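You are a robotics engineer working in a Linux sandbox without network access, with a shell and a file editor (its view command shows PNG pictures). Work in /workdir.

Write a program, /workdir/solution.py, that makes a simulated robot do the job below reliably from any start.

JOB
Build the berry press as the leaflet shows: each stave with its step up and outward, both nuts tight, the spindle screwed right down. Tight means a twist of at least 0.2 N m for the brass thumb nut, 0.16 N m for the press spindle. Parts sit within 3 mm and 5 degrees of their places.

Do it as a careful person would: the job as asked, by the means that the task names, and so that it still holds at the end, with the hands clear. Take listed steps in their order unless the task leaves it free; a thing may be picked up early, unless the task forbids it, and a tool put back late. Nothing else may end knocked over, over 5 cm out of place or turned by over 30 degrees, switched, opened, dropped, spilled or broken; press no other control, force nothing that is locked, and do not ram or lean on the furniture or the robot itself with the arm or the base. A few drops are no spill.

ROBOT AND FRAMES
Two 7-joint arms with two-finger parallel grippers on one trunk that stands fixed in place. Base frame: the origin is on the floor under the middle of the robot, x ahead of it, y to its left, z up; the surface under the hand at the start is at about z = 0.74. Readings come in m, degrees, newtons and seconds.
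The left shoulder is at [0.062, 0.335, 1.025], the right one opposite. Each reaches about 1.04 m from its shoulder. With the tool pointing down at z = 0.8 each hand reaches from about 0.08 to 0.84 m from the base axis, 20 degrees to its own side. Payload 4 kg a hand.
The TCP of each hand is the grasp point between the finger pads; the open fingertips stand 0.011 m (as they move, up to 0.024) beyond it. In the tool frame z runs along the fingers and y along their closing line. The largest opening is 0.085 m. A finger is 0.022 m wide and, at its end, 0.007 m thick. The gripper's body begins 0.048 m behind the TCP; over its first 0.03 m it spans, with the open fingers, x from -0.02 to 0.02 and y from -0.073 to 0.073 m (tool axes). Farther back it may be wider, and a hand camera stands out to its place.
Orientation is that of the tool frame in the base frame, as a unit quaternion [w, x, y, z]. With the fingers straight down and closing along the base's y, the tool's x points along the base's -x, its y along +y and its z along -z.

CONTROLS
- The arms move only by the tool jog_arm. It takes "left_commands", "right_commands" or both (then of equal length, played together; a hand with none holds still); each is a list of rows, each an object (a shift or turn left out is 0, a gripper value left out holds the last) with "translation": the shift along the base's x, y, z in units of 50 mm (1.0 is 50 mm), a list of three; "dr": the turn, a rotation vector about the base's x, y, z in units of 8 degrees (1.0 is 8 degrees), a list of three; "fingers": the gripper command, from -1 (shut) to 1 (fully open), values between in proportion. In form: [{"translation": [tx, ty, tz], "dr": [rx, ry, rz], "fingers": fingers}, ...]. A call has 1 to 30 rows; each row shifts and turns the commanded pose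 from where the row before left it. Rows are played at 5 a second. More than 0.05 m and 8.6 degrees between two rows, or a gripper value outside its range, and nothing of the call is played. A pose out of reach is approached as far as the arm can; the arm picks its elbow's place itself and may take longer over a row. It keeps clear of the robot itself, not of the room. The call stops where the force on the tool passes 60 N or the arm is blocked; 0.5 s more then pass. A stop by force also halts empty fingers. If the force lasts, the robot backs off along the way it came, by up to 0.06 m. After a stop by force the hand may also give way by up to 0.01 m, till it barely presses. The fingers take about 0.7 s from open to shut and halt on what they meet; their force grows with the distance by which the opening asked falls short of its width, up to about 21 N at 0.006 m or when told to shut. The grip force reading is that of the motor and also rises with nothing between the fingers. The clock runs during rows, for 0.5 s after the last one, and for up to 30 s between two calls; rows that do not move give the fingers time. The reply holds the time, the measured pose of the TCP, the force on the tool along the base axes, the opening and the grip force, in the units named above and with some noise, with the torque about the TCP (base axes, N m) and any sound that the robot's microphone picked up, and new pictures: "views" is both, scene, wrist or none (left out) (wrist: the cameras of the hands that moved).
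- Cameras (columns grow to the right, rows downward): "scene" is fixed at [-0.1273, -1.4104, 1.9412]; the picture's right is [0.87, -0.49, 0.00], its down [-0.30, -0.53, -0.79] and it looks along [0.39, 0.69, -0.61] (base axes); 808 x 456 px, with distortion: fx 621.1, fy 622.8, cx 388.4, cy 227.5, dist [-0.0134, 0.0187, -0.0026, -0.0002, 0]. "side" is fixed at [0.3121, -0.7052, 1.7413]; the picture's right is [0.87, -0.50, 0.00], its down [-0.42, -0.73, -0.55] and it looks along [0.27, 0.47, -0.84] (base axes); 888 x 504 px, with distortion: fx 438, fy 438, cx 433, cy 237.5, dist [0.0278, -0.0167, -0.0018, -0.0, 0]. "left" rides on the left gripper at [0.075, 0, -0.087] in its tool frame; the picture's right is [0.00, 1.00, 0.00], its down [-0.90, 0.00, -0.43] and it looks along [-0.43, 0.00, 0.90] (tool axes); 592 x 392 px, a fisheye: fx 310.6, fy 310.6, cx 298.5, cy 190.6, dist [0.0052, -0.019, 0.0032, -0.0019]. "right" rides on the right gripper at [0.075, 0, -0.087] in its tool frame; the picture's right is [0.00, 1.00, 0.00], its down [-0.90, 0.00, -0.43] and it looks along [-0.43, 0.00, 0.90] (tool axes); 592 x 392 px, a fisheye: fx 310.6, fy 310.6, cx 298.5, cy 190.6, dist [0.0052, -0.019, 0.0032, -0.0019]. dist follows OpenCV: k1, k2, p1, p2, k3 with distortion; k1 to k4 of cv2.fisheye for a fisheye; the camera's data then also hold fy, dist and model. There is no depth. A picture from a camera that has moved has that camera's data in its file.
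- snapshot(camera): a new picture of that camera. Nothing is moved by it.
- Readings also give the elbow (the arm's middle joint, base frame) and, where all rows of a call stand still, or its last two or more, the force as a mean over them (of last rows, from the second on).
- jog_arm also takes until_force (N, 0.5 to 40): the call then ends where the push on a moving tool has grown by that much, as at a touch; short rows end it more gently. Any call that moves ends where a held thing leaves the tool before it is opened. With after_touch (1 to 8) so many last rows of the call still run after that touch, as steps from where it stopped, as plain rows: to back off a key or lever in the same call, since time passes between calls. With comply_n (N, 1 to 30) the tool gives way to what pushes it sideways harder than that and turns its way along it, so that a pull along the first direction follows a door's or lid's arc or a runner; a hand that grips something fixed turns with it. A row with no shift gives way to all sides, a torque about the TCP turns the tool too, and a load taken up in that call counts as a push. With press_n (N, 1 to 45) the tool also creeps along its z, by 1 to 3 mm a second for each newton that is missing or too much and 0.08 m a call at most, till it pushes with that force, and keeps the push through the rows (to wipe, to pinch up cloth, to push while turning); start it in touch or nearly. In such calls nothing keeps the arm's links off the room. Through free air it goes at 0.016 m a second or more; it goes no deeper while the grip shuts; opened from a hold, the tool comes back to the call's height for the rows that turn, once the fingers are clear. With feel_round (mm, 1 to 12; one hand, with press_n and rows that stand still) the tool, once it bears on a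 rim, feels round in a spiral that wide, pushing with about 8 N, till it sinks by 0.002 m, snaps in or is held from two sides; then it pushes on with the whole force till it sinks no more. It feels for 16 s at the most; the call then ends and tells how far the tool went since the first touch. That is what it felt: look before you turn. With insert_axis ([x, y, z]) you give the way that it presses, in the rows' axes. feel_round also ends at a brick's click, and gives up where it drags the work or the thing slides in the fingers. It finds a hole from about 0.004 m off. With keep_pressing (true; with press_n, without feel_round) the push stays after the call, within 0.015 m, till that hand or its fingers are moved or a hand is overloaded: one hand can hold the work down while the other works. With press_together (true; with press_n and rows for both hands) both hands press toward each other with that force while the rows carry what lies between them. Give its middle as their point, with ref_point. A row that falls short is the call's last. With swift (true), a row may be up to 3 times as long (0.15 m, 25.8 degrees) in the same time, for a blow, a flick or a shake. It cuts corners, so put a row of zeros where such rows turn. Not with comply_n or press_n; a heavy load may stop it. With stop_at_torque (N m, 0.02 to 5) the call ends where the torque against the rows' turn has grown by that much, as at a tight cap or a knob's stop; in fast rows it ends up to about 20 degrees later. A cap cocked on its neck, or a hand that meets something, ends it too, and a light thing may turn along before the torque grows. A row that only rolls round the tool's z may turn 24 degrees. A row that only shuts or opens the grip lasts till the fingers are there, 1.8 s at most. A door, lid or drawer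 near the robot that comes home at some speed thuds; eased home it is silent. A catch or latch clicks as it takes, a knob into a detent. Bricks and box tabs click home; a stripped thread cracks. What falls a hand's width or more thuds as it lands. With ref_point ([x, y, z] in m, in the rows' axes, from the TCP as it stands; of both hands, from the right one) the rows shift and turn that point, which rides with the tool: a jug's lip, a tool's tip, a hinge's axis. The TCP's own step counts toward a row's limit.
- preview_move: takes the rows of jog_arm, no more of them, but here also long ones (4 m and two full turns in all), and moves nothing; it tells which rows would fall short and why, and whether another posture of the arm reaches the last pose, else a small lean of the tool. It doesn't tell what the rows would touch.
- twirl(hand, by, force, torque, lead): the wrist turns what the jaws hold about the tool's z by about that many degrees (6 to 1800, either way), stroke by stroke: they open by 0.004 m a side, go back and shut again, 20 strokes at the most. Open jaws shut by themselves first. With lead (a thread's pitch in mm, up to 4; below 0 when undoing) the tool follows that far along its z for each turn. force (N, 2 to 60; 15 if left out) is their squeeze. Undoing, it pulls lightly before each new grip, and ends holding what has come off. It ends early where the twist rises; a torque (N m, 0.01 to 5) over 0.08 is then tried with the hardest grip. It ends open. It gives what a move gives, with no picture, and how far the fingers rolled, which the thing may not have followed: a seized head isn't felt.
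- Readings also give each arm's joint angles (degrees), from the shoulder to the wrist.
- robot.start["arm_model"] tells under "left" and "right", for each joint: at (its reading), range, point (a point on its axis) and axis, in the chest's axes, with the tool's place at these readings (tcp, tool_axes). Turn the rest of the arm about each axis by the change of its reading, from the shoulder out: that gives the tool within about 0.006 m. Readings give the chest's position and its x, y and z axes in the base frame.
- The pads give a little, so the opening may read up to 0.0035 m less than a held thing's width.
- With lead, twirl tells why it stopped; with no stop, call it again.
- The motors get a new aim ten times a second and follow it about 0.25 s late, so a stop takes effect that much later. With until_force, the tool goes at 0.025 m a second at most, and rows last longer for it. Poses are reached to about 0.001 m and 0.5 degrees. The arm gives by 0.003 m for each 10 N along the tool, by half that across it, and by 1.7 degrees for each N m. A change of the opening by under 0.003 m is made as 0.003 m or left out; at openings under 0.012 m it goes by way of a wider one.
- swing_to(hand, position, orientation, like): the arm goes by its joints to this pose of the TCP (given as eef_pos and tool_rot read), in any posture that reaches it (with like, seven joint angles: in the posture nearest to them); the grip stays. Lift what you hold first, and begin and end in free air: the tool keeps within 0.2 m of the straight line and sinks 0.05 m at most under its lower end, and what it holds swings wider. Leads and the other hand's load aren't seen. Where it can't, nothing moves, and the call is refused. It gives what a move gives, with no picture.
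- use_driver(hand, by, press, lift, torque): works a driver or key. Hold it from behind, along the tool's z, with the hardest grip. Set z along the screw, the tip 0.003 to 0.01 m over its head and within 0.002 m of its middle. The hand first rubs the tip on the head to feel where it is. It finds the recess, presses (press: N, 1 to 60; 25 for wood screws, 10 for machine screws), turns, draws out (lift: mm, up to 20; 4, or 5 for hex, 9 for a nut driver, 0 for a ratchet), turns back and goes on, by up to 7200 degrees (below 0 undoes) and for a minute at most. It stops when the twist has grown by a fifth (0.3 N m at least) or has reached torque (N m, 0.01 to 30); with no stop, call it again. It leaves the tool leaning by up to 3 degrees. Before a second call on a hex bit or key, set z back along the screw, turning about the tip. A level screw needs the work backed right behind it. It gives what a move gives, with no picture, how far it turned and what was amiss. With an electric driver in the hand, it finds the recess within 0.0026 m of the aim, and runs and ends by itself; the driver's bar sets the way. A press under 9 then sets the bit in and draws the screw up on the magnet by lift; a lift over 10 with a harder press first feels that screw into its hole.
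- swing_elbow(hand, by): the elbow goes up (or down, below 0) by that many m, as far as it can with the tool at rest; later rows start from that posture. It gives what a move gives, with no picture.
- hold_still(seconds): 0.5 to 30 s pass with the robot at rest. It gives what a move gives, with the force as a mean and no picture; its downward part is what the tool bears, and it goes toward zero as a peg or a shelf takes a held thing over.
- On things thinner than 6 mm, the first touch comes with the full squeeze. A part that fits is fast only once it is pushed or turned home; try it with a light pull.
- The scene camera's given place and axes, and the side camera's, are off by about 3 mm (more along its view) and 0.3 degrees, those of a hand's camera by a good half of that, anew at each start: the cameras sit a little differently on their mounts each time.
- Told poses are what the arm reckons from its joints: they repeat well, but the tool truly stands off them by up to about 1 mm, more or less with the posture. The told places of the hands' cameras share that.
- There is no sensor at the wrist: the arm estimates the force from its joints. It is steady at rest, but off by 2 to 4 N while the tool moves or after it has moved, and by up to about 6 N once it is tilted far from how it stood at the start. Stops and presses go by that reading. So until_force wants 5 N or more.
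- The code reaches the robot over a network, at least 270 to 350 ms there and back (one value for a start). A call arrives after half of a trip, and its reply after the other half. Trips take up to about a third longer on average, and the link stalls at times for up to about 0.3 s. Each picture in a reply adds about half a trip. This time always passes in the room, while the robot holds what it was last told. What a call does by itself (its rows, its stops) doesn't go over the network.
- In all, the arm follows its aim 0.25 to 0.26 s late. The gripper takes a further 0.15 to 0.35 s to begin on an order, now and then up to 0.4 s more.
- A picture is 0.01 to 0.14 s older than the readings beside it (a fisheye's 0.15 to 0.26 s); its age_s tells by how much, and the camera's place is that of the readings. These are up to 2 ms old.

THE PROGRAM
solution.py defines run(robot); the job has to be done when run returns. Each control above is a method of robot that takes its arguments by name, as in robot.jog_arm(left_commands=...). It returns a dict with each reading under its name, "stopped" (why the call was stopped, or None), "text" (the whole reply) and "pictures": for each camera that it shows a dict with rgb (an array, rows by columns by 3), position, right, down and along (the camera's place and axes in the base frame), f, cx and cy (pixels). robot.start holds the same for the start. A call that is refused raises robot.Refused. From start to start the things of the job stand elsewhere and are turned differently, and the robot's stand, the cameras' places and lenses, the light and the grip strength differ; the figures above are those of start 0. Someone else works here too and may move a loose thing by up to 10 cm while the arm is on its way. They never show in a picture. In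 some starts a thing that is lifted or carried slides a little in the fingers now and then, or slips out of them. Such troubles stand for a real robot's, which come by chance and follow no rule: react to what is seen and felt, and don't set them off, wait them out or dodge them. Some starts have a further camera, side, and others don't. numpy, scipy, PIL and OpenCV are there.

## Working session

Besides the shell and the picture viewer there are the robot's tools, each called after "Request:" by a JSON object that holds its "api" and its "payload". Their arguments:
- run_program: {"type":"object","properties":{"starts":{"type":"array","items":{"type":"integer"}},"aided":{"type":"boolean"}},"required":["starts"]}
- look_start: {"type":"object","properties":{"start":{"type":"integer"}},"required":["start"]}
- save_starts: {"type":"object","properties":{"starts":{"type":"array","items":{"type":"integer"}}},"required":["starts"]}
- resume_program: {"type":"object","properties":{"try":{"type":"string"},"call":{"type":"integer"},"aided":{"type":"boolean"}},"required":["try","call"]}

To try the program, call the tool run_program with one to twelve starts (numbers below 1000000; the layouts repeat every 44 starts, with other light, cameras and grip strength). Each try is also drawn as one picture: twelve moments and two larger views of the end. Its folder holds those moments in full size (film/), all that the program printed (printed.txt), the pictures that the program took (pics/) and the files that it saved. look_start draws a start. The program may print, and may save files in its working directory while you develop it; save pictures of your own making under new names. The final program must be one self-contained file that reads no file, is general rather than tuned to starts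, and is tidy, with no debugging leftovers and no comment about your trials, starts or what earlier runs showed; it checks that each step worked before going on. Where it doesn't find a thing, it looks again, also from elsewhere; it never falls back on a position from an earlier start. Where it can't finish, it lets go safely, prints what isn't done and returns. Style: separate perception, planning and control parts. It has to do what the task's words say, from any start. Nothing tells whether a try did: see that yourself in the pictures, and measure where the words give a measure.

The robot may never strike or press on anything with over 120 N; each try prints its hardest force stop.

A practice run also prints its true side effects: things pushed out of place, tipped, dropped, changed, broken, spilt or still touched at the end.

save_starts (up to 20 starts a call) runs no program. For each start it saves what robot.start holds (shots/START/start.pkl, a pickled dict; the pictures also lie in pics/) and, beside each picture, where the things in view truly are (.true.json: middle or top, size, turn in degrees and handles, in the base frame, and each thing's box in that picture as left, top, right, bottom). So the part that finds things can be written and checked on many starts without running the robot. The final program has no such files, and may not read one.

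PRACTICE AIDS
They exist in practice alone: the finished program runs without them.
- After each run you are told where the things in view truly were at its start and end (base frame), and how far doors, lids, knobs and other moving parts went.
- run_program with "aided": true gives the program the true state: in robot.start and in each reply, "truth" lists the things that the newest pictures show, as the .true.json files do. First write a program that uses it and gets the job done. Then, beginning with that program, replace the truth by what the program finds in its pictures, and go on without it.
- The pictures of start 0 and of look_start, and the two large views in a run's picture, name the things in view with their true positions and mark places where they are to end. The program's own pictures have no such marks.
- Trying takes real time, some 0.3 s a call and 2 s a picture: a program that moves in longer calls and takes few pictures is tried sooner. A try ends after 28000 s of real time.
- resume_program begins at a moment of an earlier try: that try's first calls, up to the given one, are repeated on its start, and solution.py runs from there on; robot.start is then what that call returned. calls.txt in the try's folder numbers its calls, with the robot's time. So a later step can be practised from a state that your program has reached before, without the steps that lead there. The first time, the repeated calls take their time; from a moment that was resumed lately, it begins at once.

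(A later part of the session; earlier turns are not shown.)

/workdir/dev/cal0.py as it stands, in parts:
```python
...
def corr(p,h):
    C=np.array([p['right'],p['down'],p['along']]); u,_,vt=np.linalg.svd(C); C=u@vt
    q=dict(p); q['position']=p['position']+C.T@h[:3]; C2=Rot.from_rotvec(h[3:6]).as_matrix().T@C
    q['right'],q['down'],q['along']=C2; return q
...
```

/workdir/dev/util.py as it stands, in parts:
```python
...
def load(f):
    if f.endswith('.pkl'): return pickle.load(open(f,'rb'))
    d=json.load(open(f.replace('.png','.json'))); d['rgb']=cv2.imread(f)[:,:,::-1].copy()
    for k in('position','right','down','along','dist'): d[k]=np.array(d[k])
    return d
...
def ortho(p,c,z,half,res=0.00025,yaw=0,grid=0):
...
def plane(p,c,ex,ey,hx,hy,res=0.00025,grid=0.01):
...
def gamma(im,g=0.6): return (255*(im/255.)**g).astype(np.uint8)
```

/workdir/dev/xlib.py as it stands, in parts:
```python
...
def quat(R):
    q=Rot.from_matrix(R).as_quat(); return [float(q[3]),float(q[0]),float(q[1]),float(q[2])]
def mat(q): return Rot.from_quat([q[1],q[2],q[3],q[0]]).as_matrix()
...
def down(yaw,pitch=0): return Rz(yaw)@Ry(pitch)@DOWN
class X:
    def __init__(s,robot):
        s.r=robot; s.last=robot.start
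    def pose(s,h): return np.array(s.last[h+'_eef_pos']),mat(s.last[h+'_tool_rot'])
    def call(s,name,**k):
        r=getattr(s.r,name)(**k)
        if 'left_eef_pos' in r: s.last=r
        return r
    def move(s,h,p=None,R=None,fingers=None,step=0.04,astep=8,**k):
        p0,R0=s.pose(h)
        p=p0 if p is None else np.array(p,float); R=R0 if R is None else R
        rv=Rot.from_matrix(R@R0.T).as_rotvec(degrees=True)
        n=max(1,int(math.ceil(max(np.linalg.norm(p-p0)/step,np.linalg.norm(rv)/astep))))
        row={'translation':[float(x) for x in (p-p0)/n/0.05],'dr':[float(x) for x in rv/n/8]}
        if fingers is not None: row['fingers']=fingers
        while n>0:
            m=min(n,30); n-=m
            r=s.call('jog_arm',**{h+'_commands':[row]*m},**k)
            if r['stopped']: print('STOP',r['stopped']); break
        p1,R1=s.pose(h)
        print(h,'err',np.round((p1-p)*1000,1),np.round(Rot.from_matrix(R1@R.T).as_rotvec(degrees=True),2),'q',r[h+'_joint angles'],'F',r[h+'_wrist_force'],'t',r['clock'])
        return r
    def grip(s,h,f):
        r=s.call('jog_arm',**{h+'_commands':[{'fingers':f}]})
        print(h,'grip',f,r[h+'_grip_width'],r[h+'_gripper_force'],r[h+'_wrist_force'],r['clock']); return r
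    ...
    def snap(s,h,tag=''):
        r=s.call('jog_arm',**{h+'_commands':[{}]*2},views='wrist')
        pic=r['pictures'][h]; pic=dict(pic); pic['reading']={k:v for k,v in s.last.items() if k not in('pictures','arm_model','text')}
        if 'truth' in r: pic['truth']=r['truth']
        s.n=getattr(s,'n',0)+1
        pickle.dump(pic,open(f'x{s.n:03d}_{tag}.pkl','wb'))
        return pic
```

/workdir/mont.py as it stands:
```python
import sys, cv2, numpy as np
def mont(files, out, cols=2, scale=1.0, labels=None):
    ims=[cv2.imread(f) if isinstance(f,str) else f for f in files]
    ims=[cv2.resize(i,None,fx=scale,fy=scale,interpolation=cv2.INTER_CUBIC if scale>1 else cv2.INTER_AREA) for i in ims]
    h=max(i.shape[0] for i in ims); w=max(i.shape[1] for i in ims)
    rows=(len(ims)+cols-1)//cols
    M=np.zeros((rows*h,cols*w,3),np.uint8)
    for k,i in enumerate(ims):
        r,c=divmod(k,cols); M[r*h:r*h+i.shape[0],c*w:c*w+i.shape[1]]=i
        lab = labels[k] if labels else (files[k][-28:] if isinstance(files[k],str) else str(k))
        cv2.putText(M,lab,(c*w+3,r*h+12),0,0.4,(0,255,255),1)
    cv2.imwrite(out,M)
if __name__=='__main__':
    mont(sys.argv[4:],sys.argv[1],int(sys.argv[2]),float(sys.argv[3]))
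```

```bash
cd /workdir
cat > dev/e3.py <<'E'
def run(robot):
    x=X(robot)
    def sw(h,p,R,like):
        r=x.call('swing_to',hand=h,position=p,orientation=quat(R),like=like); print(h,'swing',r[h+'_joint angles'],r[h+'_eef_pos'],r['clock'])
    sw('left',[0.45,0.35,1.08],down(180),[0,20,0,80,0,80,0])
    sw('right',[0.45,-0.33,1.08],down(180),[0,20,0,80,0,80,0])
    for p,yaw in [([0.5,-0.05,1.05],180),([0.5,-0.05,1.05],100),([0.6,-0.3,0.95],100),([0.6,-0.3,0.95],260),([0.5,-0.05,1.05],260),([0.35,-0.45,0.9],180),([0.45,-0.33,1.08],180)]:
        x.move('right',p,down(yaw))
    # trim behaviour
    tgt=np.array([0.423,-0.322,0.9]); x.move('right',tgt,down(180))
    for i in range(4):
        p,R=x.pose('right'); rv=Rot.from_matrix(down(180)@R.T).as_rotvec(degrees=True)
        r=x.call('jog_arm',right_commands=[{'translation':list((tgt-p)/0.05),'dr':list(rv/8)},{},{}]); p,R=x.pose('right')
        print('trim',np.round((p-tgt)*1000,1),np.round(Rot.from_matrix(R@down(180).T).as_rotvec(degrees=True),2),r['right_wrist_force'],r['right_ft_torque'])
    x.grip('right',-1)
    # push block
    x.move('right',[0.423,-0.38,0.9]); x.move('right',[0.423,-0.38,0.775])
    r=x.move('right',[0.423,-0.345,0.775],until_force=12,step=0.005); print(r['text'][:200])
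    x.move('right',[0.423,-0.38,0.775]);x.move('right',[0.423,-0.38,0.92])
    # push rack
    x.move('right',[0.568,-0.385,0.92]); x.move('right',[0.568,-0.385,0.775])
    r=x.move('right',[0.568,-0.338,0.775],until_force=12,step=0.005); print(r['text'][:200])
    x.move('right',[0.568,-0.385,0.775]); x.move('right',[0.568,-0.385,1.0])
    x.move('right',[0.45,-0.35,1.05])
    # pull base by its front pins
    x.move('left',[0.505,0.0355,1.05],down(178),fingers=0.2)
    x.move('left',[0.505,0.0355,0.79]); x.move('left',[0.505,0.0355,0.7845]); x.grip('left',-1)
    r=x.move('left',[0.44,0.0355,0.7845],step=0.005); print(r['left_ft_torque'])
    x.snap('left','base')
    x.grip('left',0.2); x.move('left',[0.44,0.0355,1.0]); x.snap('left','base')
E
cat dev/xlib.py dev/e3.py > solution.py
```

```text
(no output)
```

Request:
{"api": "run_program", "payload": {"starts": [5], "aided": true}}

```text
start 5: the program ran to its end; ended at 95 s after 35 calls; force stops 0; side effects: none; picture: runs/007_start5/film.png
truly, at the start (base frame, m): press base middle [0.576, 0.033, 0.836], turned -92.0 degrees; juice pan middle [0.543, 0.297, 0.755], turned -95.0 degrees; basket stave middle [0.564, -0.144, 0.792], turned -96.0 degrees; basket stave middle [0.559, -0.186, 0.792], turned -96.0 degrees; basket stave middle [0.555, -0.228, 0.792], turned -96.0 degrees; basket stave middle [0.55, -0.269, 0.792], turned -96.0 degrees; basket stave middle [0.546, -0.311, 0.792], turned -96.0 degrees; basket stave middle [0.616, -0.15, 0.792], turned -96.0 degrees; basket stave middle [0.611, -0.192, 0.792], turned -96.0 degrees; basket stave middle [0.607, -0.233, 0.792], turned -96.0 degrees; basket stave middle [0.602, -0.275, 0.792], turned -96.0 degrees;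 basket stave middle [0.597, -0.317, 0.792], turned -96.0 degrees; green hoop middle [0.598, 0.473, 0.748], turned 63.0 degrees; press stamp middle [0.378, 0.372, 0.788], turned -66.0 degrees; press post middle [0.424, 0.212, 0.802], turned -5.0 degrees; press post middle [0.414, 0.455, 0.802], turned 87.0 degrees
truly, at the end (base frame, m): press base middle [0.537, 0.029, 0.836], turned -95.0 degrees; juice pan middle [0.543, 0.297, 0.755], turned -95.0 degrees; basket stave middle [0.564, -0.133, 0.792], turned -96.0 degrees; basket stave middle [0.56, -0.174, 0.792], turned -96.0 degrees; basket stave middle [0.555, -0.216, 0.792], turned -96.0 degrees; basket stave middle [0.55, -0.258, 0.792], turned -96.0 degrees; basket stave middle [0.545, -0.3, 0.792], turned -96.0 degrees; basket stave middle [0.616, -0.138, 0.792], turned -97.0 degrees; basket stave middle [0.611, -0.18, 0.792], turned -97.0 degrees; basket stave middle [0.607, -0.222, 0.792], turned -96.0 degrees; basket stave middle [0.602, -0.264, 0.792], turned -96.0 degrees; basket stave middle [0.597, -0.305, 0.792], turned -96.0 degrees; green hoop middle [0.598, 0.473, 0.748], turned 63.0 degrees; press stamp middle [0.378, 0.372, 0.788], turned -66.0 degrees; press post middle [0.424, 0.212, 0.802], turned -5.0 degrees; press post middle [0.414, 0.455, 0.802], turned 87.0 degrees
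4 [0.7, 0.6, 0.0] 50.3
right err [0.3 0.7 0.6] [0. 0. 0.] q [-19.0, 19.8, -14.0, 113.3, 6.2, 47.9, 1.3] F [-0.8, 0.9, 0.3] t 52.3
right err [-0.1  0.  -0.9] [0.   0.11 0.11] q [-14.6, 35.2, -8.7, 121.0, 11.5, 24.9, -3.3] F [0.7, 0.6, 2.5] t 53.9
right err [-0.1 -0.5  0.3] [-0.   -0.11 -0.  ] q [-8.6, 34.8, -7.9, 121.6, 10.6, 24.5, -7.9] F [-0.2, 0.0, 0.8] t 56.4
clock: 56.4
left_eef_pos: [0.4505, 0.35, 1.08]
left_tool_rot: [0.0, 1.0, -0.001, -0.001]
left_wrist_force: [0.3, 0.0, -1.0]
left_ft_torque: [0.04, -0.02, -0.08]
left_grip_width: 0.0853
left_gripper_fo
right err [-0.1  0.1  0.3] [-0.    0.   -0.11] q [-14.5, 35.1, -8.6, 121.0, 11.3, 24.9, -3.1] F [2.1, 1.6, 1.4] t 57.5
right err [-0.2  0.5  0.1] [-0.   -0.11 -0.  ] q [-18.7, 17.7, -13.5, 111.7, 5.0, 51.4, 2.5] F [2.0, 1.3, -0.1] t 59.4
right err [-0.4 -0.9 -0.6] [0.   0.11 0.  ] q [-14.4, 34.6, -13.1, 83.5, 8.1, 63.0, -0.4] F [0.7, 1.8, 0.5] t 61.8
right err [0.3 0.5 0.7] [ 0.   -0.    0.11] q [-12.6, 46.5, -10.2, 91.7, 10.6, 43.0, -2.5] F [0.9, 1.6, 1.8] t 63.4
right err [-0.3 -1.2 -0.1] [-0.11  0.   -0.11] q [-7.1, 46.2, -9.6, 92.6, 10.1, 42.2, -7.3] F [0.7, -3.5, 2.7] t 66.2
clock: 66.2
left_eef_pos: [0.4502, 0.3502, 1.08]
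left_tool_rot: [0.0, 1.0, -0.001, -0.001]
left_wrist_force: [0.7, -0.9, -0.1]
left_ft_torque: [0.2, 0.12, 0.13]
left_grip_width: 0.0853
left_gripper_fo
right err [ 0.8  0.6 -0.7] [ 0.11 -0.   -0.  ] q [-12.4, 46.6, -9.9, 91.7, 10.3, 42.8, -2.4] F [1.2, 0.1, 0.8] t 68.2
right err [ 1.1 -0.2 -0.7] [0. 0. 0.] q [-14.3, 30.7, -13.5, 74.7, 6.9, 75.6, 0.6] F [-0.6, 0.0, 1.5] t 71.1
right err [-1.2  0.   0.7] [0. 0. 0.] q [-15.3, 12.6, -15.1, 91.9, 3.2, 76.2, -0.5] F [1.7, 0.8, -0.7] t 73.5
left err [-0.2  0.2  0.6] [ 0.11 -0.12  0.17] q [27.4, 32.1, -11.7, 62.5, 6.4, 85.8, -35.9] F [-1.0, -0.8, -1.0] t 76.9
left err [ 0.6 -0.7  0.5] [-0.   -0.11 -0.  ] q [28.4, 46.9, -8.7, 86.5, 8.9, 47.1, -38.6] F [-0.7, 0.6, 0.2] t 80.0
left err [ 0.1 -0.3  3.8] [-0.11  0.   -0.  ] q [28.3, 47.0, -8.7, 86.8, 9.0, 46.6, -38.6] F [0.2, -0.5, 5.2] t 81.0
left grip -1 0.0341 41.1 [0.6, -0.3, 8.1] 83.6
STOP stopped in row 14 (left hand): the held thing left the tool; the commanded pose is now the measured one
left err [ 8.3 -0.3  7.1] [-0.15 -1.95  0.35] q [32.5, 41.5, -8.2, 99.0, 10.6, 38.4, -45.1] F [1.5, 1.4, 0.5] t 87.9
[-0.07, 0.06, 0.1]
left grip 0.2 0.0508 0.2 [2.0, 0.4, -0.7] 91.2
left err [0.  0.2 0.1] [-0.11  0.   -0.  ] q [31.0, 24.7, -10.9, 84.0, 5.9, 69.8, -41.2] F [-0.5, 1.3, -1.7] t 93.2
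```

```bash
cd /workdir; head -32 runs/007_start5/printed.txt | cut -c1-200
```

```text
left swing [-4.3, 11.2, -1.5, 87.7, 0.3, 81.3, 2.8] [0.4507, 0.3499, 1.08] 8.7
right swing [-6.2, 11.2, -7.6, 87.7, 1.6, 81.2, -1.3] [0.4498, -0.33, 1.0801] 16.8
right err [ 0.5 -0.4  0.2] [-0.11  0.    0.  ] q [24.9, 30.6, -13.6, 65.4, 6.9, 84.8, -37.3] F [1.5, 1.3, 0.7] t 20.0
right err [ 0.3  0.  -0.7] [ 0.18 -0.15 -0.34] q [34.8, 29.5, 4.6, 66.4, -2.3, 84.0, -110.9] F [0.6, 1.0, 2.2] t 23.8
right err [ 0.4  0.4 -0.2] [ 0.09 -0.07 -0.18] q [7.3, 35.6, 7.7, 74.6, -5.0, 70.1, -79.5] F [-0.7, 1.3, 2.7] t 26.2
right err [0.6 0.  0.3] [0.   0.   0.18] q [-13.5, 39.5, -31.3, 73.3, 20.3, 72.6, 62.3] F [1.3, 1.6, 2.0] t 31.2
right err [-0.7  0.7  0.6] [-0.18 -0.15  0.02] q [15.6, 33.2, -32.6, 65.1, 17.4, 86.2, 35.1] F [1.1, 0.5, 0.6] t 33.7
right err [ 1.  -0.1  1.1] [-0.11 -0.34  0.34] q [-29.6, 13.1, -8.1, 122.6, 2.5, 44.0, 20.2] F [1.3, 0.2, 1.9] t 37.7
right err [ 0.  -1.6 -1.4] [ 0.11 -0.   -0.34] q [-12.1, 11.6, -14.5, 87.9, 2.8, 80.9, -2.8] F [2.1, 0.3, 0.1] t 40.5
right err [-0.7  0.6  0.4] [0.11 0.23 0.11] q [-11.3, 19.5, -15.7, 114.0, 6.8, 47.6, -8.1] F [1.8, 0.6, 1.6] t 42.4
trim [ 0.3 -0.5 -0.3] [0.23 0.23 0.23] [3.0, 0.0, 1.9] [0.05, 0.49, 0.06]
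trim [0.1 0.2 0.7] [-0.11 -0.46 -0.34] [1.6, 0.6, 1.3] [-0.03, 0.28, 0.01]
trim [-0.2  0.2 -0.6] [-0.34  0.    0.23] [1.4, 0.5, 1.3] [-0.04, 0.22, 0.0]
trim [-0.1  0.   0.4] [ 0.23  0.23 -0.34] [0.7, 0.4, -0.1] [-0.01, 0.17, -0.06]
right grip -1 0.0 34.4 [0.7, 0.6, 0.0] 50.3
right err [0.3 0.7 0.6] [0. 0. 0.] q [-19.0, 19.8, -14.0, 113.3, 6.2, 47.9, 1.3] F [-0.8, 0.9, 0.3] t 52.3
right err [-0.1  0.  -0.9] [0.   0.11 0.11] q [-14.6, 35.2, -8.7, 121.0, 11.5, 24.9, -3.3] F [0.7, 0.6, 2.5] t 53.9
right err [-0.1 -0.5  0.3] [-0.   -0.11 -0.  ] q [-8.6, 34.8, -7.9, 121.6, 10.6, 24.5, -7.9] F [-0.2, 0.0, 0.8] t 56.4
clock: 56.4
left_eef_pos: [0.4505, 0.35, 1.08]
left_tool_rot: [0.0, 1.0, -0.001, -0.001]
left_wrist_force: [0.3, 0.0, -1.0]
left_ft_torque: [0.04, -0.02, -0.08]
left_grip_width: 0.0853
left_gripper_fo
right err [-0.1  0.1  0.3] [-0.    0.   -0.11] q [-14.5, 35.1, -8.6, 121.0, 11.3, 24.9, -3.1] F [2.1, 1.6, 1.4] t 57.5
right err [-0.2  0.5  0.1] [-0.   -0.11 -0.  ] q [-18.7, 17.7, -13.5, 111.7, 5.0, 51.4, 2.5] F [2.0, 1.3, -0.1] t 59.4
right err [-0.4 -0.9 -0.6] [0.   0.11 0.  ] q [-14.4, 34.6, -13.1, 83.5, 8.1, 63.0, -0.4] F [0.7, 1.8, 0.5] t 61.8
right err [0.3 0.5 0.7] [ 0.   -0.    0.11] q [-12.6, 46.5, -10.2, 91.7, 10.6, 43.0, -2.5] F [0.9, 1.6, 1.8] t 63.4
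right err [-0.3 -1.2 -0.1] [-0.11  0.   -0.11] q [-7.1, 46.2, -9.6, 92.6, 10.1, 42.2, -7.3] F [0.7, -3.5, 2.7] t 66.2
clock: 66.2
left_eef_pos: [0.4502, 0.3502, 1.08]
```

```bash
cd /workdir; python3 - <<'E'
s=open('dev/xlib.py').read()
s=s.replace("s.r=robot; s.last=robot.start","s.r=robot; s.last=robot.start; s.cmd={h:s.pose(h) for h in('left','right')}")
s=s.replace("        if 'left_eef_pos' in r: s.last=r\n","""        if 'left_eef_pos' in r: s.last=r
        if name=='swing_to': s.cmd[k['hand']]=(np.array(k['position']),mat(k['orientation']))
        if name=='twirl': s.cmd[k['hand']]=s.pose(k['hand'])
        if name=='jog_arm':
            for h in('left','right'):
                if h+'_commands' not in k: continue
                p,R=s.cmd[h]
                for row in k[h+'_commands']:
                    p=p+0.05*np.array(row.get('translation',[0,0,0])); R=Rot.from_rotvec(8*np.array(row.get('dr',[0,0,0])),degrees=True).as_matrix()@R
                s.cmd[h]=(p,R)
                if r['stopped'] or 'press_n' in k or 'comply_n' in k: s.cmd[h]=s.pose(h)
""")
s=s.replace("        p0,R0=s.pose(h)\n        p=p0","        p0,R0=s.cmd[h]\n        p=p0")
s=s.replace("        print(h,'err',","        if s.verbose: print(h,'err',").replace("class X:\n","class X:\n    verbose=True\n")
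s+='''
    def show(s,h,tag=''):
        p,R=s.pose(h); c,C=s.cmd[h]; r=s.last
        print(tag,np.round(p,4),'e',np.round((p-c)*1000,1),np.round(Rot.from_matrix(R@C.T).as_rotvec(degrees=True),2),'F',r[h+'_wrist_force'],'T',r[h+'_ft_torque'],'w',r[h+'_grip_width'],r[h+'_gripper_force'],'t',r['clock'])
    def still(s,h,n=2,**k): return s.call('jog_arm',**{h+'_commands':[{}]*n},**k)
    def sw(s,h,p,R,like=(0,20,0,80,0,80,0)):
        return s.call('swing_to',hand=h,position=list(p),orientation=quat(R),like=list(like))
'''
open('dev/xlib.py','w').write(s)
E
cat > dev/e4.py <<'E'
def run(robot):
    x=X(robot); x.verbose=False
    x.sw('left',[0.45,0.35,1.08],down(180)); x.sw('right',[0.45,-0.33,1.08],down(180))
    h='right'
    for p,yaw in [([0.5,-0.05,1.05],180),([0.5,-0.05,1.0],100),([0.5,-0.45,0.95],200)]:
        x.move(h,p,down(yaw)); x.show(h,'move'); x.still(h); x.show(h,' still'); x.call('hold_still',seconds=2); x.show(h,' hold')
    for d in ([0.3,0,0],[0.3,0,0],[-0.3,0,0],[0,0.3,0],[0,0.3,0],[0,0,-5],[0,0,-5],[0,0,-10]):
        x.call('jog_arm',right_commands=[{'translation':list(np.array(d)/50)},{},{}]); x.show(h,str(d))
    x.move(h,[0.5,-0.45,0.79],down(180))
    for f in (1,0,-1):
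        x.grip(h,f); r=x.move(h,[0.5,-0.45,0.74],until_force=5,step=0.002); x.show(h,'touch'); x.still(h); x.show(h,' still'); x.move(h,[0.5,-0.45,0.79])
    print(r['stopped'])
    x.move(h,[0.5,-0.45,1.05]); h='left'; x.grip(h,-1)
    x.move(h,[0.56,0.035,1.0],down(180)); x.move(h,[0.56,0.035,0.8]); x.move(h,[0.56,0.035,0.77],until_force=5,step=0.002); x.show(h,'base');x.still(h); x.show(h,' still')
    x.move(h,[0.56,0.035,1.0])
E
cat dev/xlib.py dev/e4.py > solution.py
```

```text
(no output)
```

Request:
{"api": "run_program", "payload": {"starts": [5], "aided": true}}

```text
start 5: the program ran to its end; ended at 92 s after 39 calls; force stops 0; side effects: none; picture: runs/008_start5/film.png
truly, at the start (base frame, m): press base middle [0.576, 0.033, 0.836], turned -92.0 degrees; juice pan middle [0.543, 0.297, 0.755], turned -95.0 degrees; basket stave middle [0.564, -0.144, 0.792], turned -96.0 degrees; basket stave middle [0.559, -0.186, 0.792], turned -96.0 degrees; basket stave middle [0.555, -0.228, 0.792], turned -96.0 degrees; basket stave middle [0.55, -0.269, 0.792], turned -96.0 degrees; basket stave middle [0.546, -0.311, 0.792], turned -96.0 degrees; basket stave middle [0.616, -0.15, 0.792], turned -96.0 degrees; basket stave middle [0.611, -0.192, 0.792], turned -96.0 degrees; basket stave middle [0.607, -0.233, 0.792], turned -96.0 degrees; basket stave middle [0.602, -0.275, 0.792], turned -96.0 degrees; basket stave middle [0.597, -0.317, 0.792], turned -96.0 degrees; green hoop middle [0.598, 0.473, 0.748], turned 63.0 degrees; press stamp middle [0.378, 0.372, 0.788], turned -66.0 degrees; press post middle [0.424, 0.212, 0.802], turned -5.0 degrees; press post middle [0.414, 0.455, 0.802], turned 87.0 degrees
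truly, at the end (base frame, m): press base middle [0.576, 0.033, 0.836], turned -92.0 degrees; juice pan middle [0.543, 0.297, 0.755], turned -95.0 degrees; basket stave middle [0.564, -0.144, 0.792], turned -96.0 degrees; basket stave middle [0.559, -0.186, 0.792], turned -96.0 degrees; basket stave middle [0.555, -0.228, 0.792], turned -96.0 degrees; basket stave middle [0.55, -0.269, 0.792], turned -96.0 degrees; basket stave middle [0.546, -0.311, 0.792], turned -96.0 degrees; basket stave middle [0.616, -0.15, 0.792], turned -96.0 degrees; basket stave middle [0.611, -0.192, 0.792], turned -96.0 degrees; basket stave middle [0.607, -0.233, 0.792], turned -96.0 degrees; basket stave middle [0.602, -0.275, 0.792], turned -96.0 degrees; basket stave middle [0.597, -0.317, 0.792], turned -96.0 degrees; green hoop middle [0.598, 0.473, 0.748], turned 63.0 degrees; press stamp middle [0.378, 0.372, 0.788], turned -66.0 degrees; press post middle [0.424, 0.212, 0.802], turned -5.0 degrees; press post middle [0.414, 0.455, 0.802], turned 87.0 degrees
1 t 44.9
[0, 0.3, 0] [ 0.4999 -0.4504  0.9502] e [-0.4 -1.   0.2] [-0.15  0.21 -0.08] F [1.1, 0.8, 1.0] T [-0.1, 0.18, 0.03] w 0.0853 0.0 t 46.3
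[0, 0, -5] [ 0.4995 -0.4503  0.9449] e [-0.8 -0.9 -0.1] [-0.04  0.23 -0.08] F [1.7, 2.2, 2.7] T [-0.32, 0.26, 0.09] w 0.0853 0.1 t 47.8
[0, 0, -5] [ 0.5    -0.4503  0.9401] e [-0.3 -0.9  0.1] [-0.04  0.23 -0.08] F [1.9, 1.8, 3.0] T [-0.24, 0.32, 0.07] w 0.0853 0.0 t 49.3
[0, 0, -10] [ 0.4998 -0.4498  0.9302] e [-0.5 -0.4  0.2] [-0.04  0.23 -0.08] F [1.6, 1.6, 2.6] T [-0.25, 0.24, 0.02] w 0.0853 0.0 t 50.8
right grip 1 0.0853 0.0 [1.0, 0.5, -0.1] 53.5
STOP stopped in row 23 (right hand): the force on the tool changed by as much as was asked; the commanded pose now lies on the row's line, as far along as the tool got
touch [ 0.4998 -0.451   0.7509] e [0. 0. 0.] [0. 0. 0.] F [0.4, 1.0, 2.3] T [-0.14, 0.25, 0.02] w 0.0853 0.1 t 58.8
 still [ 0.4998 -0.451   0.7509] e [0. 0. 0.] [0. 0. 0.] F [0.5, 0.8, 1.9] T [-0.12, 0.27, 0.03] w 0.0853 0.2 t 60.0
right grip 0 0.0425 0.0 [0.6, 0.6, 1.0] 62.7
STOP stopped in row 17 (right hand): the force on the tool changed by as much as was asked; the commanded pose now lies on the row's line, as far along as the tool got
touch [ 0.4999 -0.4494  0.7624] e [0. 0. 0.] [0. 0. 0.] F [1.5, 0.1, 2.8] T [0.03, 0.35, 0.15] w 0.0425 0.1 t 67.0
 still [ 0.4999 -0.4494  0.7624] e [0. 0. 0.] [0. 0. 0.] F [1.4, 0.0, 2.5] T [0.01, 0.33, 0.14] w 0.0425 0.0 t 68.3
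right grip -1 0.0 34.1 [1.4, 1.0, 0.1] 71.0
STOP stopped in row 16 (right hand): the force on the tool changed by as much as was asked; the commanded pose now lies on the row's line, as far along as the tool got
touch [ 0.5    -0.4502  0.7639] e [0. 0. 0.] [0. 0. 0.] F [1.0, 1.4, 2.9] T [-0.21, 0.18, 0.02] w 0.0 34.5 t 74.9
 still [ 0.5    -0.4502  0.764 ] e [0.  0.  0.1] [ 0.   -0.11 -0.  ] F [0.8, 1.4, 2.8] T [-0.21, 0.17, 0.01] w 0.0 34.1 t 76.1
stopped in row 16 (right hand): the force on the tool changed by as much as was asked; the commanded pose now lies on the row's line, as far along as the tool got
left grip -1 0.0 23.5 [0.1, 0.5, -1.1] 81.4
STOP stopped in row 7 (left hand): the force on the tool changed by as much as was asked; the commanded pose now lies on the row's line, as far along as the tool got
base [0.5595 0.0355 0.7916] e [0. 0. 0.] [0. 0. 0.] F [-0.3, 0.4, 1.2] T [0.09, -0.29, 0.18] w 0.0 23.1 t 88.1
 still [0.5596 0.0354 0.7916] e [ 0.1 -0.1  0. ] [0. 0. 0.] F [0.1, 0.2, 0.7] T [0.09, -0.29, 0.17] w 0.0 23.5 t 89.4
```

```bash
cd /workdir; head -18 runs/008_start5/printed.txt | cut -c1-140
```

```text
move [ 0.4998 -0.0506  1.0501] e [-0.2 -0.6  0.1] [0.   0.11 0.23] F [1.5, 1.5, 1.2] T [-0.24, 0.3, -0.12] w 0.0853 0.0 t 20.0
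 still [ 0.4997 -0.0505  1.05  ] e [-0.3 -0.5 -0. ] [0.   0.11 0.23] F [1.4, 1.6, 1.1] T [-0.24, 0.29, -0.1] w 0.0853 0.0 t 22.0
 hold [ 0.4997 -0.0505  1.05  ] e [-0.3 -0.5 -0. ] [0.   0.11 0.23] F [1.5, 1.7, 1.3] T [-0.26, 0.28, -0.12] w 0.0853 0.0 t 24.8
move [ 0.4994 -0.05    0.9996] e [-0.6 -0.  -0.4] [-0.01  0.16 -0.18] F [-0.2, 1.2, -0.5] T [-0.16, 0.03, 0.04] w 0.0853 0.0 t 27.7
 still [ 0.4996 -0.0501  1.0002] e [-0.4 -0.1  0.2] [-0.01  0.16 -0.02] F [-0.2, 1.1, -0.5] T [-0.15, 0.04, 0.04] w 0.0853 0.0 t 28.9
 hold [ 0.4996 -0.0501  1.0001] e [-0.4 -0.1  0.1] [-0.01  0.16 -0.02] F [-0.2, 1.2, -0.5] T [-0.16, 0.03, 0.06] w 0.0853 0.1 t 31.7
move [ 0.4999 -0.4508  0.9506] e [-0.1 -0.8  0.6] [-0.15  0.21  0.28] F [1.4, 1.5, 1.3] T [-0.2, 0.26, 0.03] w 0.0853 0.0 t 35.1
 still [ 0.4999 -0.4504  0.9502] e [-0.1 -0.4  0.2] [-0.15  0.21 -0.08] F [1.1, 0.9, 1.0] T [-0.09, 0.15, 0.03] w 0.0853 0.0 t 36.4
 hold [ 0.4999 -0.4504  0.9502] e [-0.1 -0.4  0.2] [-0.15  0.21 -0.08] F [1.2, 0.9, 0.9] T [-0.13, 0.17, 0.04] w 0.0853 0.0 t 39.2
[0.3, 0, 0] [ 0.4999 -0.4504  0.9502] e [-0.4 -0.4  0.2] [-0.15  0.21 -0.08] F [1.2, 0.8, 1.0] T [-0.1, 0.16, 0.03] w 0.0853 0.0 t 40.7
[0.3, 0, 0] [ 0.4999 -0.4504  0.9502] e [-0.7 -0.4  0.2] [-0.15  0.21 -0.08] F [1.2, 0.8, 1.2] T [-0.1, 0.18, 0.0] w 0.0853 0.1 t 42.1
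[-0.3, 0, 0] [ 0.4999 -0.4504  0.9502] e [-0.4 -0.4  0.2] [-0.15  0.21 -0.08] F [1.3, 0.8, 1.1] T [-0.11, 0.22, -0.01] w 0.0853 0.0 t 43.5
[0, 0.3, 0] [ 0.4999 -0.4504  0.9502] e [-0.4 -0.7  0.2] [-0.15  0.21 -0.08] F [1.2, 0.9, 1.0] T [-0.12, 0.17, 0.03] w 0.0853 0.1 t 44.9
[0, 0.3, 0] [ 0.4999 -0.4504  0.9502] e [-0.4 -1.   0.2] [-0.15  0.21 -0.08] F [1.1, 0.8, 1.0] T [-0.1, 0.18, 0.03] w 0.0853 0.0 t 46.3
[0, 0, -5] [ 0.4995 -0.4503  0.9449] e [-0.8 -0.9 -0.1] [-0.04  0.23 -0.08] F [1.7, 2.2, 2.7] T [-0.32, 0.26, 0.09] w 0.0853 0.1 t 47.8
[0, 0, -5] [ 0.5    -0.4503  0.9401] e [-0.3 -0.9  0.1] [-0.04  0.23 -0.08] F [1.9, 1.8, 3.0] T [-0.24, 0.32, 0.07] w 0.0853 0.0 t 49.3
[0, 0, -10] [ 0.4998 -0.4498  0.9302] e [-0.5 -0.4  0.2] [-0.04  0.23 -0.08] F [1.6, 1.6, 2.6] T [-0.25, 0.24, 0.02] w 0.0853 0.0 t 50.8
right grip 1 0.0853 0.0 [1.0, 0.5, -0.1] 53.5
```

```bash
cd /workdir
mkdir -p src; cat > src/a_geometry.py <<'E'
"""Builds the berry press shown on the leaflet.

The file has five parts: geometry (frames, solids, the parts' shapes), perception,
planning, control, and the job's steps. Lengths are in m, angles in degrees, and
poses are 4 x 4 matrices in the base frame.
"""
import itertools
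import math

import cv2
import numpy as np
from scipy.optimize import least_squares
from scipy.spatial.transform import Rotation

# =====================================================================================
# Geometry
# =====================================================================================

UP = np.array([0.0, 0.0, 1.0])


class Trouble(Exception):
    """A step did not work out."""


def frame(position=(0, 0, 0), yaw=0.0):
    c, s = math.cos(math.radians(yaw)), math.sin(math.radians(yaw))
    x, y, z = position
    return np.array([[c, -s, 0, x], [s, c, 0, y], [0, 0, 1, z], [0, 0, 0, 1.0]])


def turned(rotation_vector):
    pose = np.eye(4)
    pose[:3, :3] = cv2.Rodrigues(np.radians(np.array(rotation_vector, float)))[0]
    return pose


def shifted(pose, by):
    return frame(by) @ pose


def raised(pose, by):
    return shifted(pose, (0, 0, by))


def inverse(pose):
    back = np.eye(4)
    back[:3, :3] = pose[:3, :3].T
    back[:3, 3] = -pose[:3, :3].T @ pose[:3, 3]
    return back


def apply(pose, points):
    return np.asarray(points, float) @ pose[:3, :3].T + pose[:3, 3]


def place_of(pose):
    return pose[:3, 3].copy()


def yaw_of(pose):
    return math.degrees(math.atan2(pose[1, 0], pose[0, 0]))


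def tilt_of(pose):
    return math.degrees(math.acos(np.clip(pose[2, 2], -1, 1)))


def rotation_between(start, end):
    return Rotation.from_matrix(end[:3, :3] @ start[:3, :3].T).as_rotvec(degrees=True)


def gap(a, b):
    """Level distance between two poses."""
    return math.hypot(a[0, 3] - b[0, 3], a[1, 3] - b[1, 3])


def wrap(angle, period=360.0):
    return (angle + period / 2) % period - period / 2


def heading(yaw):
    return np.array([math.cos(math.radians(yaw)), math.sin(math.radians(yaw)), 0.0])


def bearing(vector):
    return math.degrees(math.atan2(vector[1], vector[0]))


def unit(vectors):
    return vectors / np.maximum(np.linalg.norm(vectors, axis=-1, keepdims=True), 1e-12)


def ring(radius, z, count, first=0.0):
    angles = np.radians(first) + np.arange(count) * 2 * np.pi / count
    return np.stack([radius * np.cos(angles), radius * np.sin(angles), np.full(count, z)], axis=1)


def steps(low, high, spacing):
    return np.linspace(low, high, max(2, int(math.ceil((high - low) / spacing)) + 1))


def _slab(origin, direction, half):
    direction = np.where(np.abs(direction) < 1e-12, 1e-12, direction)
    a, b = (-half - origin) / direction, (half - origin) / direction
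    return np.minimum(a, b), np.maximum(a, b)


def _barrel(origin, direction, radius):
    a = np.maximum(direction[:, 0] ** 2 + direction[:, 1] ** 2, 1e-18)
    b = direction[:, :2] @ origin[:2]
    root = np.sqrt(np.maximum(b * b - a * (origin[:2] @ origin[:2] - radius ** 2), 0))
    return (-b - root) / a, (-b + root) / a


class Box:
    """A cuboid between bounds along the axes of `pose`, which is given in its part's frame."""

    def __init__(self, xs, ys, zs, paint=None, pose=np.eye(4)):
        bounds = np.array([xs, ys, zs], float)
        self.half = np.abs(bounds[:, 1] - bounds[:, 0]) / 2
        self.pose = pose @ frame(bounds.mean(axis=1))
        self.paint = paint

    def distance(self, points):
        over = np.abs(points) - self.half
        return np.linalg.norm(np.maximum(over, 0), axis=-1) + np.minimum(over.max(axis=-1), 0)

    def entry(self, origin, directions):
        """Multiples of `directions` at which rays enter; inf where they miss."""
        near, far = _slab(origin, directions, self.half)
        near, far = near.max(axis=1), far.min(axis=1)
        return np.where((near < far) & (far > 0), near, np.inf)

    def surface(self, spacing):
        axes = [steps(-h, h, spacing) for h in self.half]
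        points = np.stack(np.meshgrid(*axes), axis=-1).reshape(-1, 3)
        return points[(np.abs(points) >= self.half - 1e-9).any(axis=1)]

    def outline(self, eye, spacing):
        """Points on the silhouette, its direction there, and the way into the solid."""
        rows = []
        axes = np.eye(3)
        for face, side in itertools.permutations(range(3), 2):
            along = 3 - face - side
            for sign in (-1, 1):
                if abs(eye[face]) <= self.half[face] or sign * eye[side] > self.half[side]:
                    continue
                corner = axes[face] * self.half[face] * np.sign(eye[face]) + axes[side] * self.half[side] * sign
                reach = self.half[along] - min(0.0015, 0.4 * self.half[along])
                rows += [(corner + axes[along] * t, axes[along], -sign * axes[side])
                         for t in steps(-reach, reach, spacing)]
        return np.array(rows).reshape(-1, 3, 3)


class Tube:
    """A cylinder along the z of `pose`, hollow if it has a bore (a radius)."""

    def __init__(self, radius, zs, paint=None, bore=0.0, pose=np.eye(4)):
        self.radius, self.bore, self.paint = radius, bore, paint
        self.half = np.array([radius, radius, abs(zs[1] - zs[0]) / 2])
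        self.pose = pose @ frame((0, 0, (zs[0] + zs[1]) / 2))

    def distance(self, points):
        r = np.hypot(points[..., 0], points[..., 1])
        across = np.maximum(r - self.radius, self.bore - r) if self.bore else r - self.radius
        over = np.abs(points[..., 2]) - self.half[2]
        return np.hypot(np.maximum(across, 0), np.maximum(over, 0)) + np.minimum(np.maximum(across, over), 0)

    def entry(self, origin, directions):
        near, far = _slab(origin[2], directions[:, 2], self.half[2])
        a, b = _barrel(origin, directions, self.radius)
        near, far = np.maximum(near, a), np.minimum(far, b)
        if self.bore:
            a, b = _barrel(origin, directions, self.bore)
            near = np.where((a < near) & (near < b), b, near)
        return np.where((near < far) & (far > 0), near, np.inf)

    def surface(self, spacing):
        radii = steps(self.bore, self.radius, spacing)
        heights = steps(-self.half[2], self.half[2], spacing)
        circles = {(r, z) for r in radii for z in (heights[0], heights[-1])} | {(self.radius, z) for z in heights}
        return np.vstack([ring(r, z, max(1 if r == 0 else 6, int(2 * np.pi * r / spacing)))
                          for r, z in sorted(circles)])

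    def outline(self, eye, spacing):
        rows = []
        level = math.hypot(eye[0], eye[1])
        for z in (-self.half[2], self.half[2]):
            cap_seen = eye[2] * np.sign(z) > self.half[2]
            for radius, sense in ((self.radius, 1), (self.bore, -1)):
                if radius == 0 or (sense < 0 and not cap_seen):
                    continue
                for out in ring(1.0, 0.0, max(16, int(2 * np.pi * radius / spacing))):
                    wall_seen = sense * (out @ eye - radius) > 0
                    point, tangent = radius * out + z * UP, np.array([-out[1], out[0], 0.0])
                    if cap_seen and (not wall_seen or (sense < 0 and self.bore < 0.01)):
                        rows.append((point, tangent, -sense * out))
                    elif wall_seen and not cap_seen:
                        rows.append((point, tangent, -np.sign(z) * UP))
        if level > self.radius:
            spread = math.degrees(math.acos(self.radius / level))
            for out in (heading(bearing(eye) + spread), heading(bearing(eye) - spread)):
                rows += [(self.radius * out + z * UP, UP, -out)
                         for z in 0.85 * steps(-self.half[2], self.half[2], spacing)]
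        return np.array(rows).reshape(-1, 3, 3)


class Thing:
    """Solids at a pose."""

    def __init__(self, kind, pose, solids=None):
        self.kind, self.pose = kind, pose
        self.solids = SHAPES[kind] if solids is None else solids

    def at(self, pose):
        return Thing(self.kind, pose, self.solids)

    def distance(self, points):
        return np.min([s.distance(apply(inverse(self.pose @ s.pose), points)) for s in self.solids], axis=0)

    def entries(self, eye, directions):
        """One row for each solid: where the rays from `eye` enter it."""
        rows = []
        for solid in self.solids:
            back = inverse(self.pose @ solid.pose)
            rows.append(solid.entry(apply(back, eye), directions @ back[:3, :3].T))
        return np.array(rows)

    def surface(self, spacing=0.008):
        return np.vstack([apply(self.pose @ s.pose, s.surface(spacing)) for s in self.solids])
E
cat > dev/m2.py <<'E'
import sys; sys.path.insert(0,'/workdir/dev')
from util import *
from cal0 import corr
fs=sorted(glob.glob('runs/005_start5/x*.pkl')); P=[load(f) for f in fs]
h=np.load('dev/h5.npy'); L=[corr(p,h) for p in P[:12]]
fs=sorted(glob.glob('runs/006_start5/x*.pkl')); Q=[load(f) for f in fs]
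def ax(yaw): a=np.radians(yaw); return np.array([np.cos(a),np.sin(a),0])
ex,ey=ax(-2.3),ax(87.7); c=np.array([0.5755,0.033,0.76])
A=[plane(p,c-0.08*ex,ey,[0,0,-1],0.135,0.03,0.0003) for p in (P[13],Q[1])]
# staves: front face of near-row middle stave, rack front
ex,ey=ax(-6),ax(84); c=np.array([0.555,-0.228,0.79])
B=[plane(p,c-0.006*ex,ey,[0,0,-1],0.055,0.06,0.00018,0.005) for p in (Q[8],P[17])]+[plane(P[16],c+ey*0.042*2+ex*0.052+0.01*ey,ex,[0,0,-1],0.052,0.06,0.00018,0.005)]
C=[ortho(P[i],c+0.026*ex,0.765,0.12,0.0004,-6,0.01)[150:-150] for i in (14,15,17)]
a,b,cc=np.hstack(A),np.hstack(B),np.hstack(C); w=min(a.shape[1],b.shape[1],cc.shape[1])
cv2.imwrite('v/a.png',np.vstack([a[:,:w],b[:,:w],gamma(cc[:,:w],0.7)]))
E
python3 dev/m2.py
```

```text
(no output)
```

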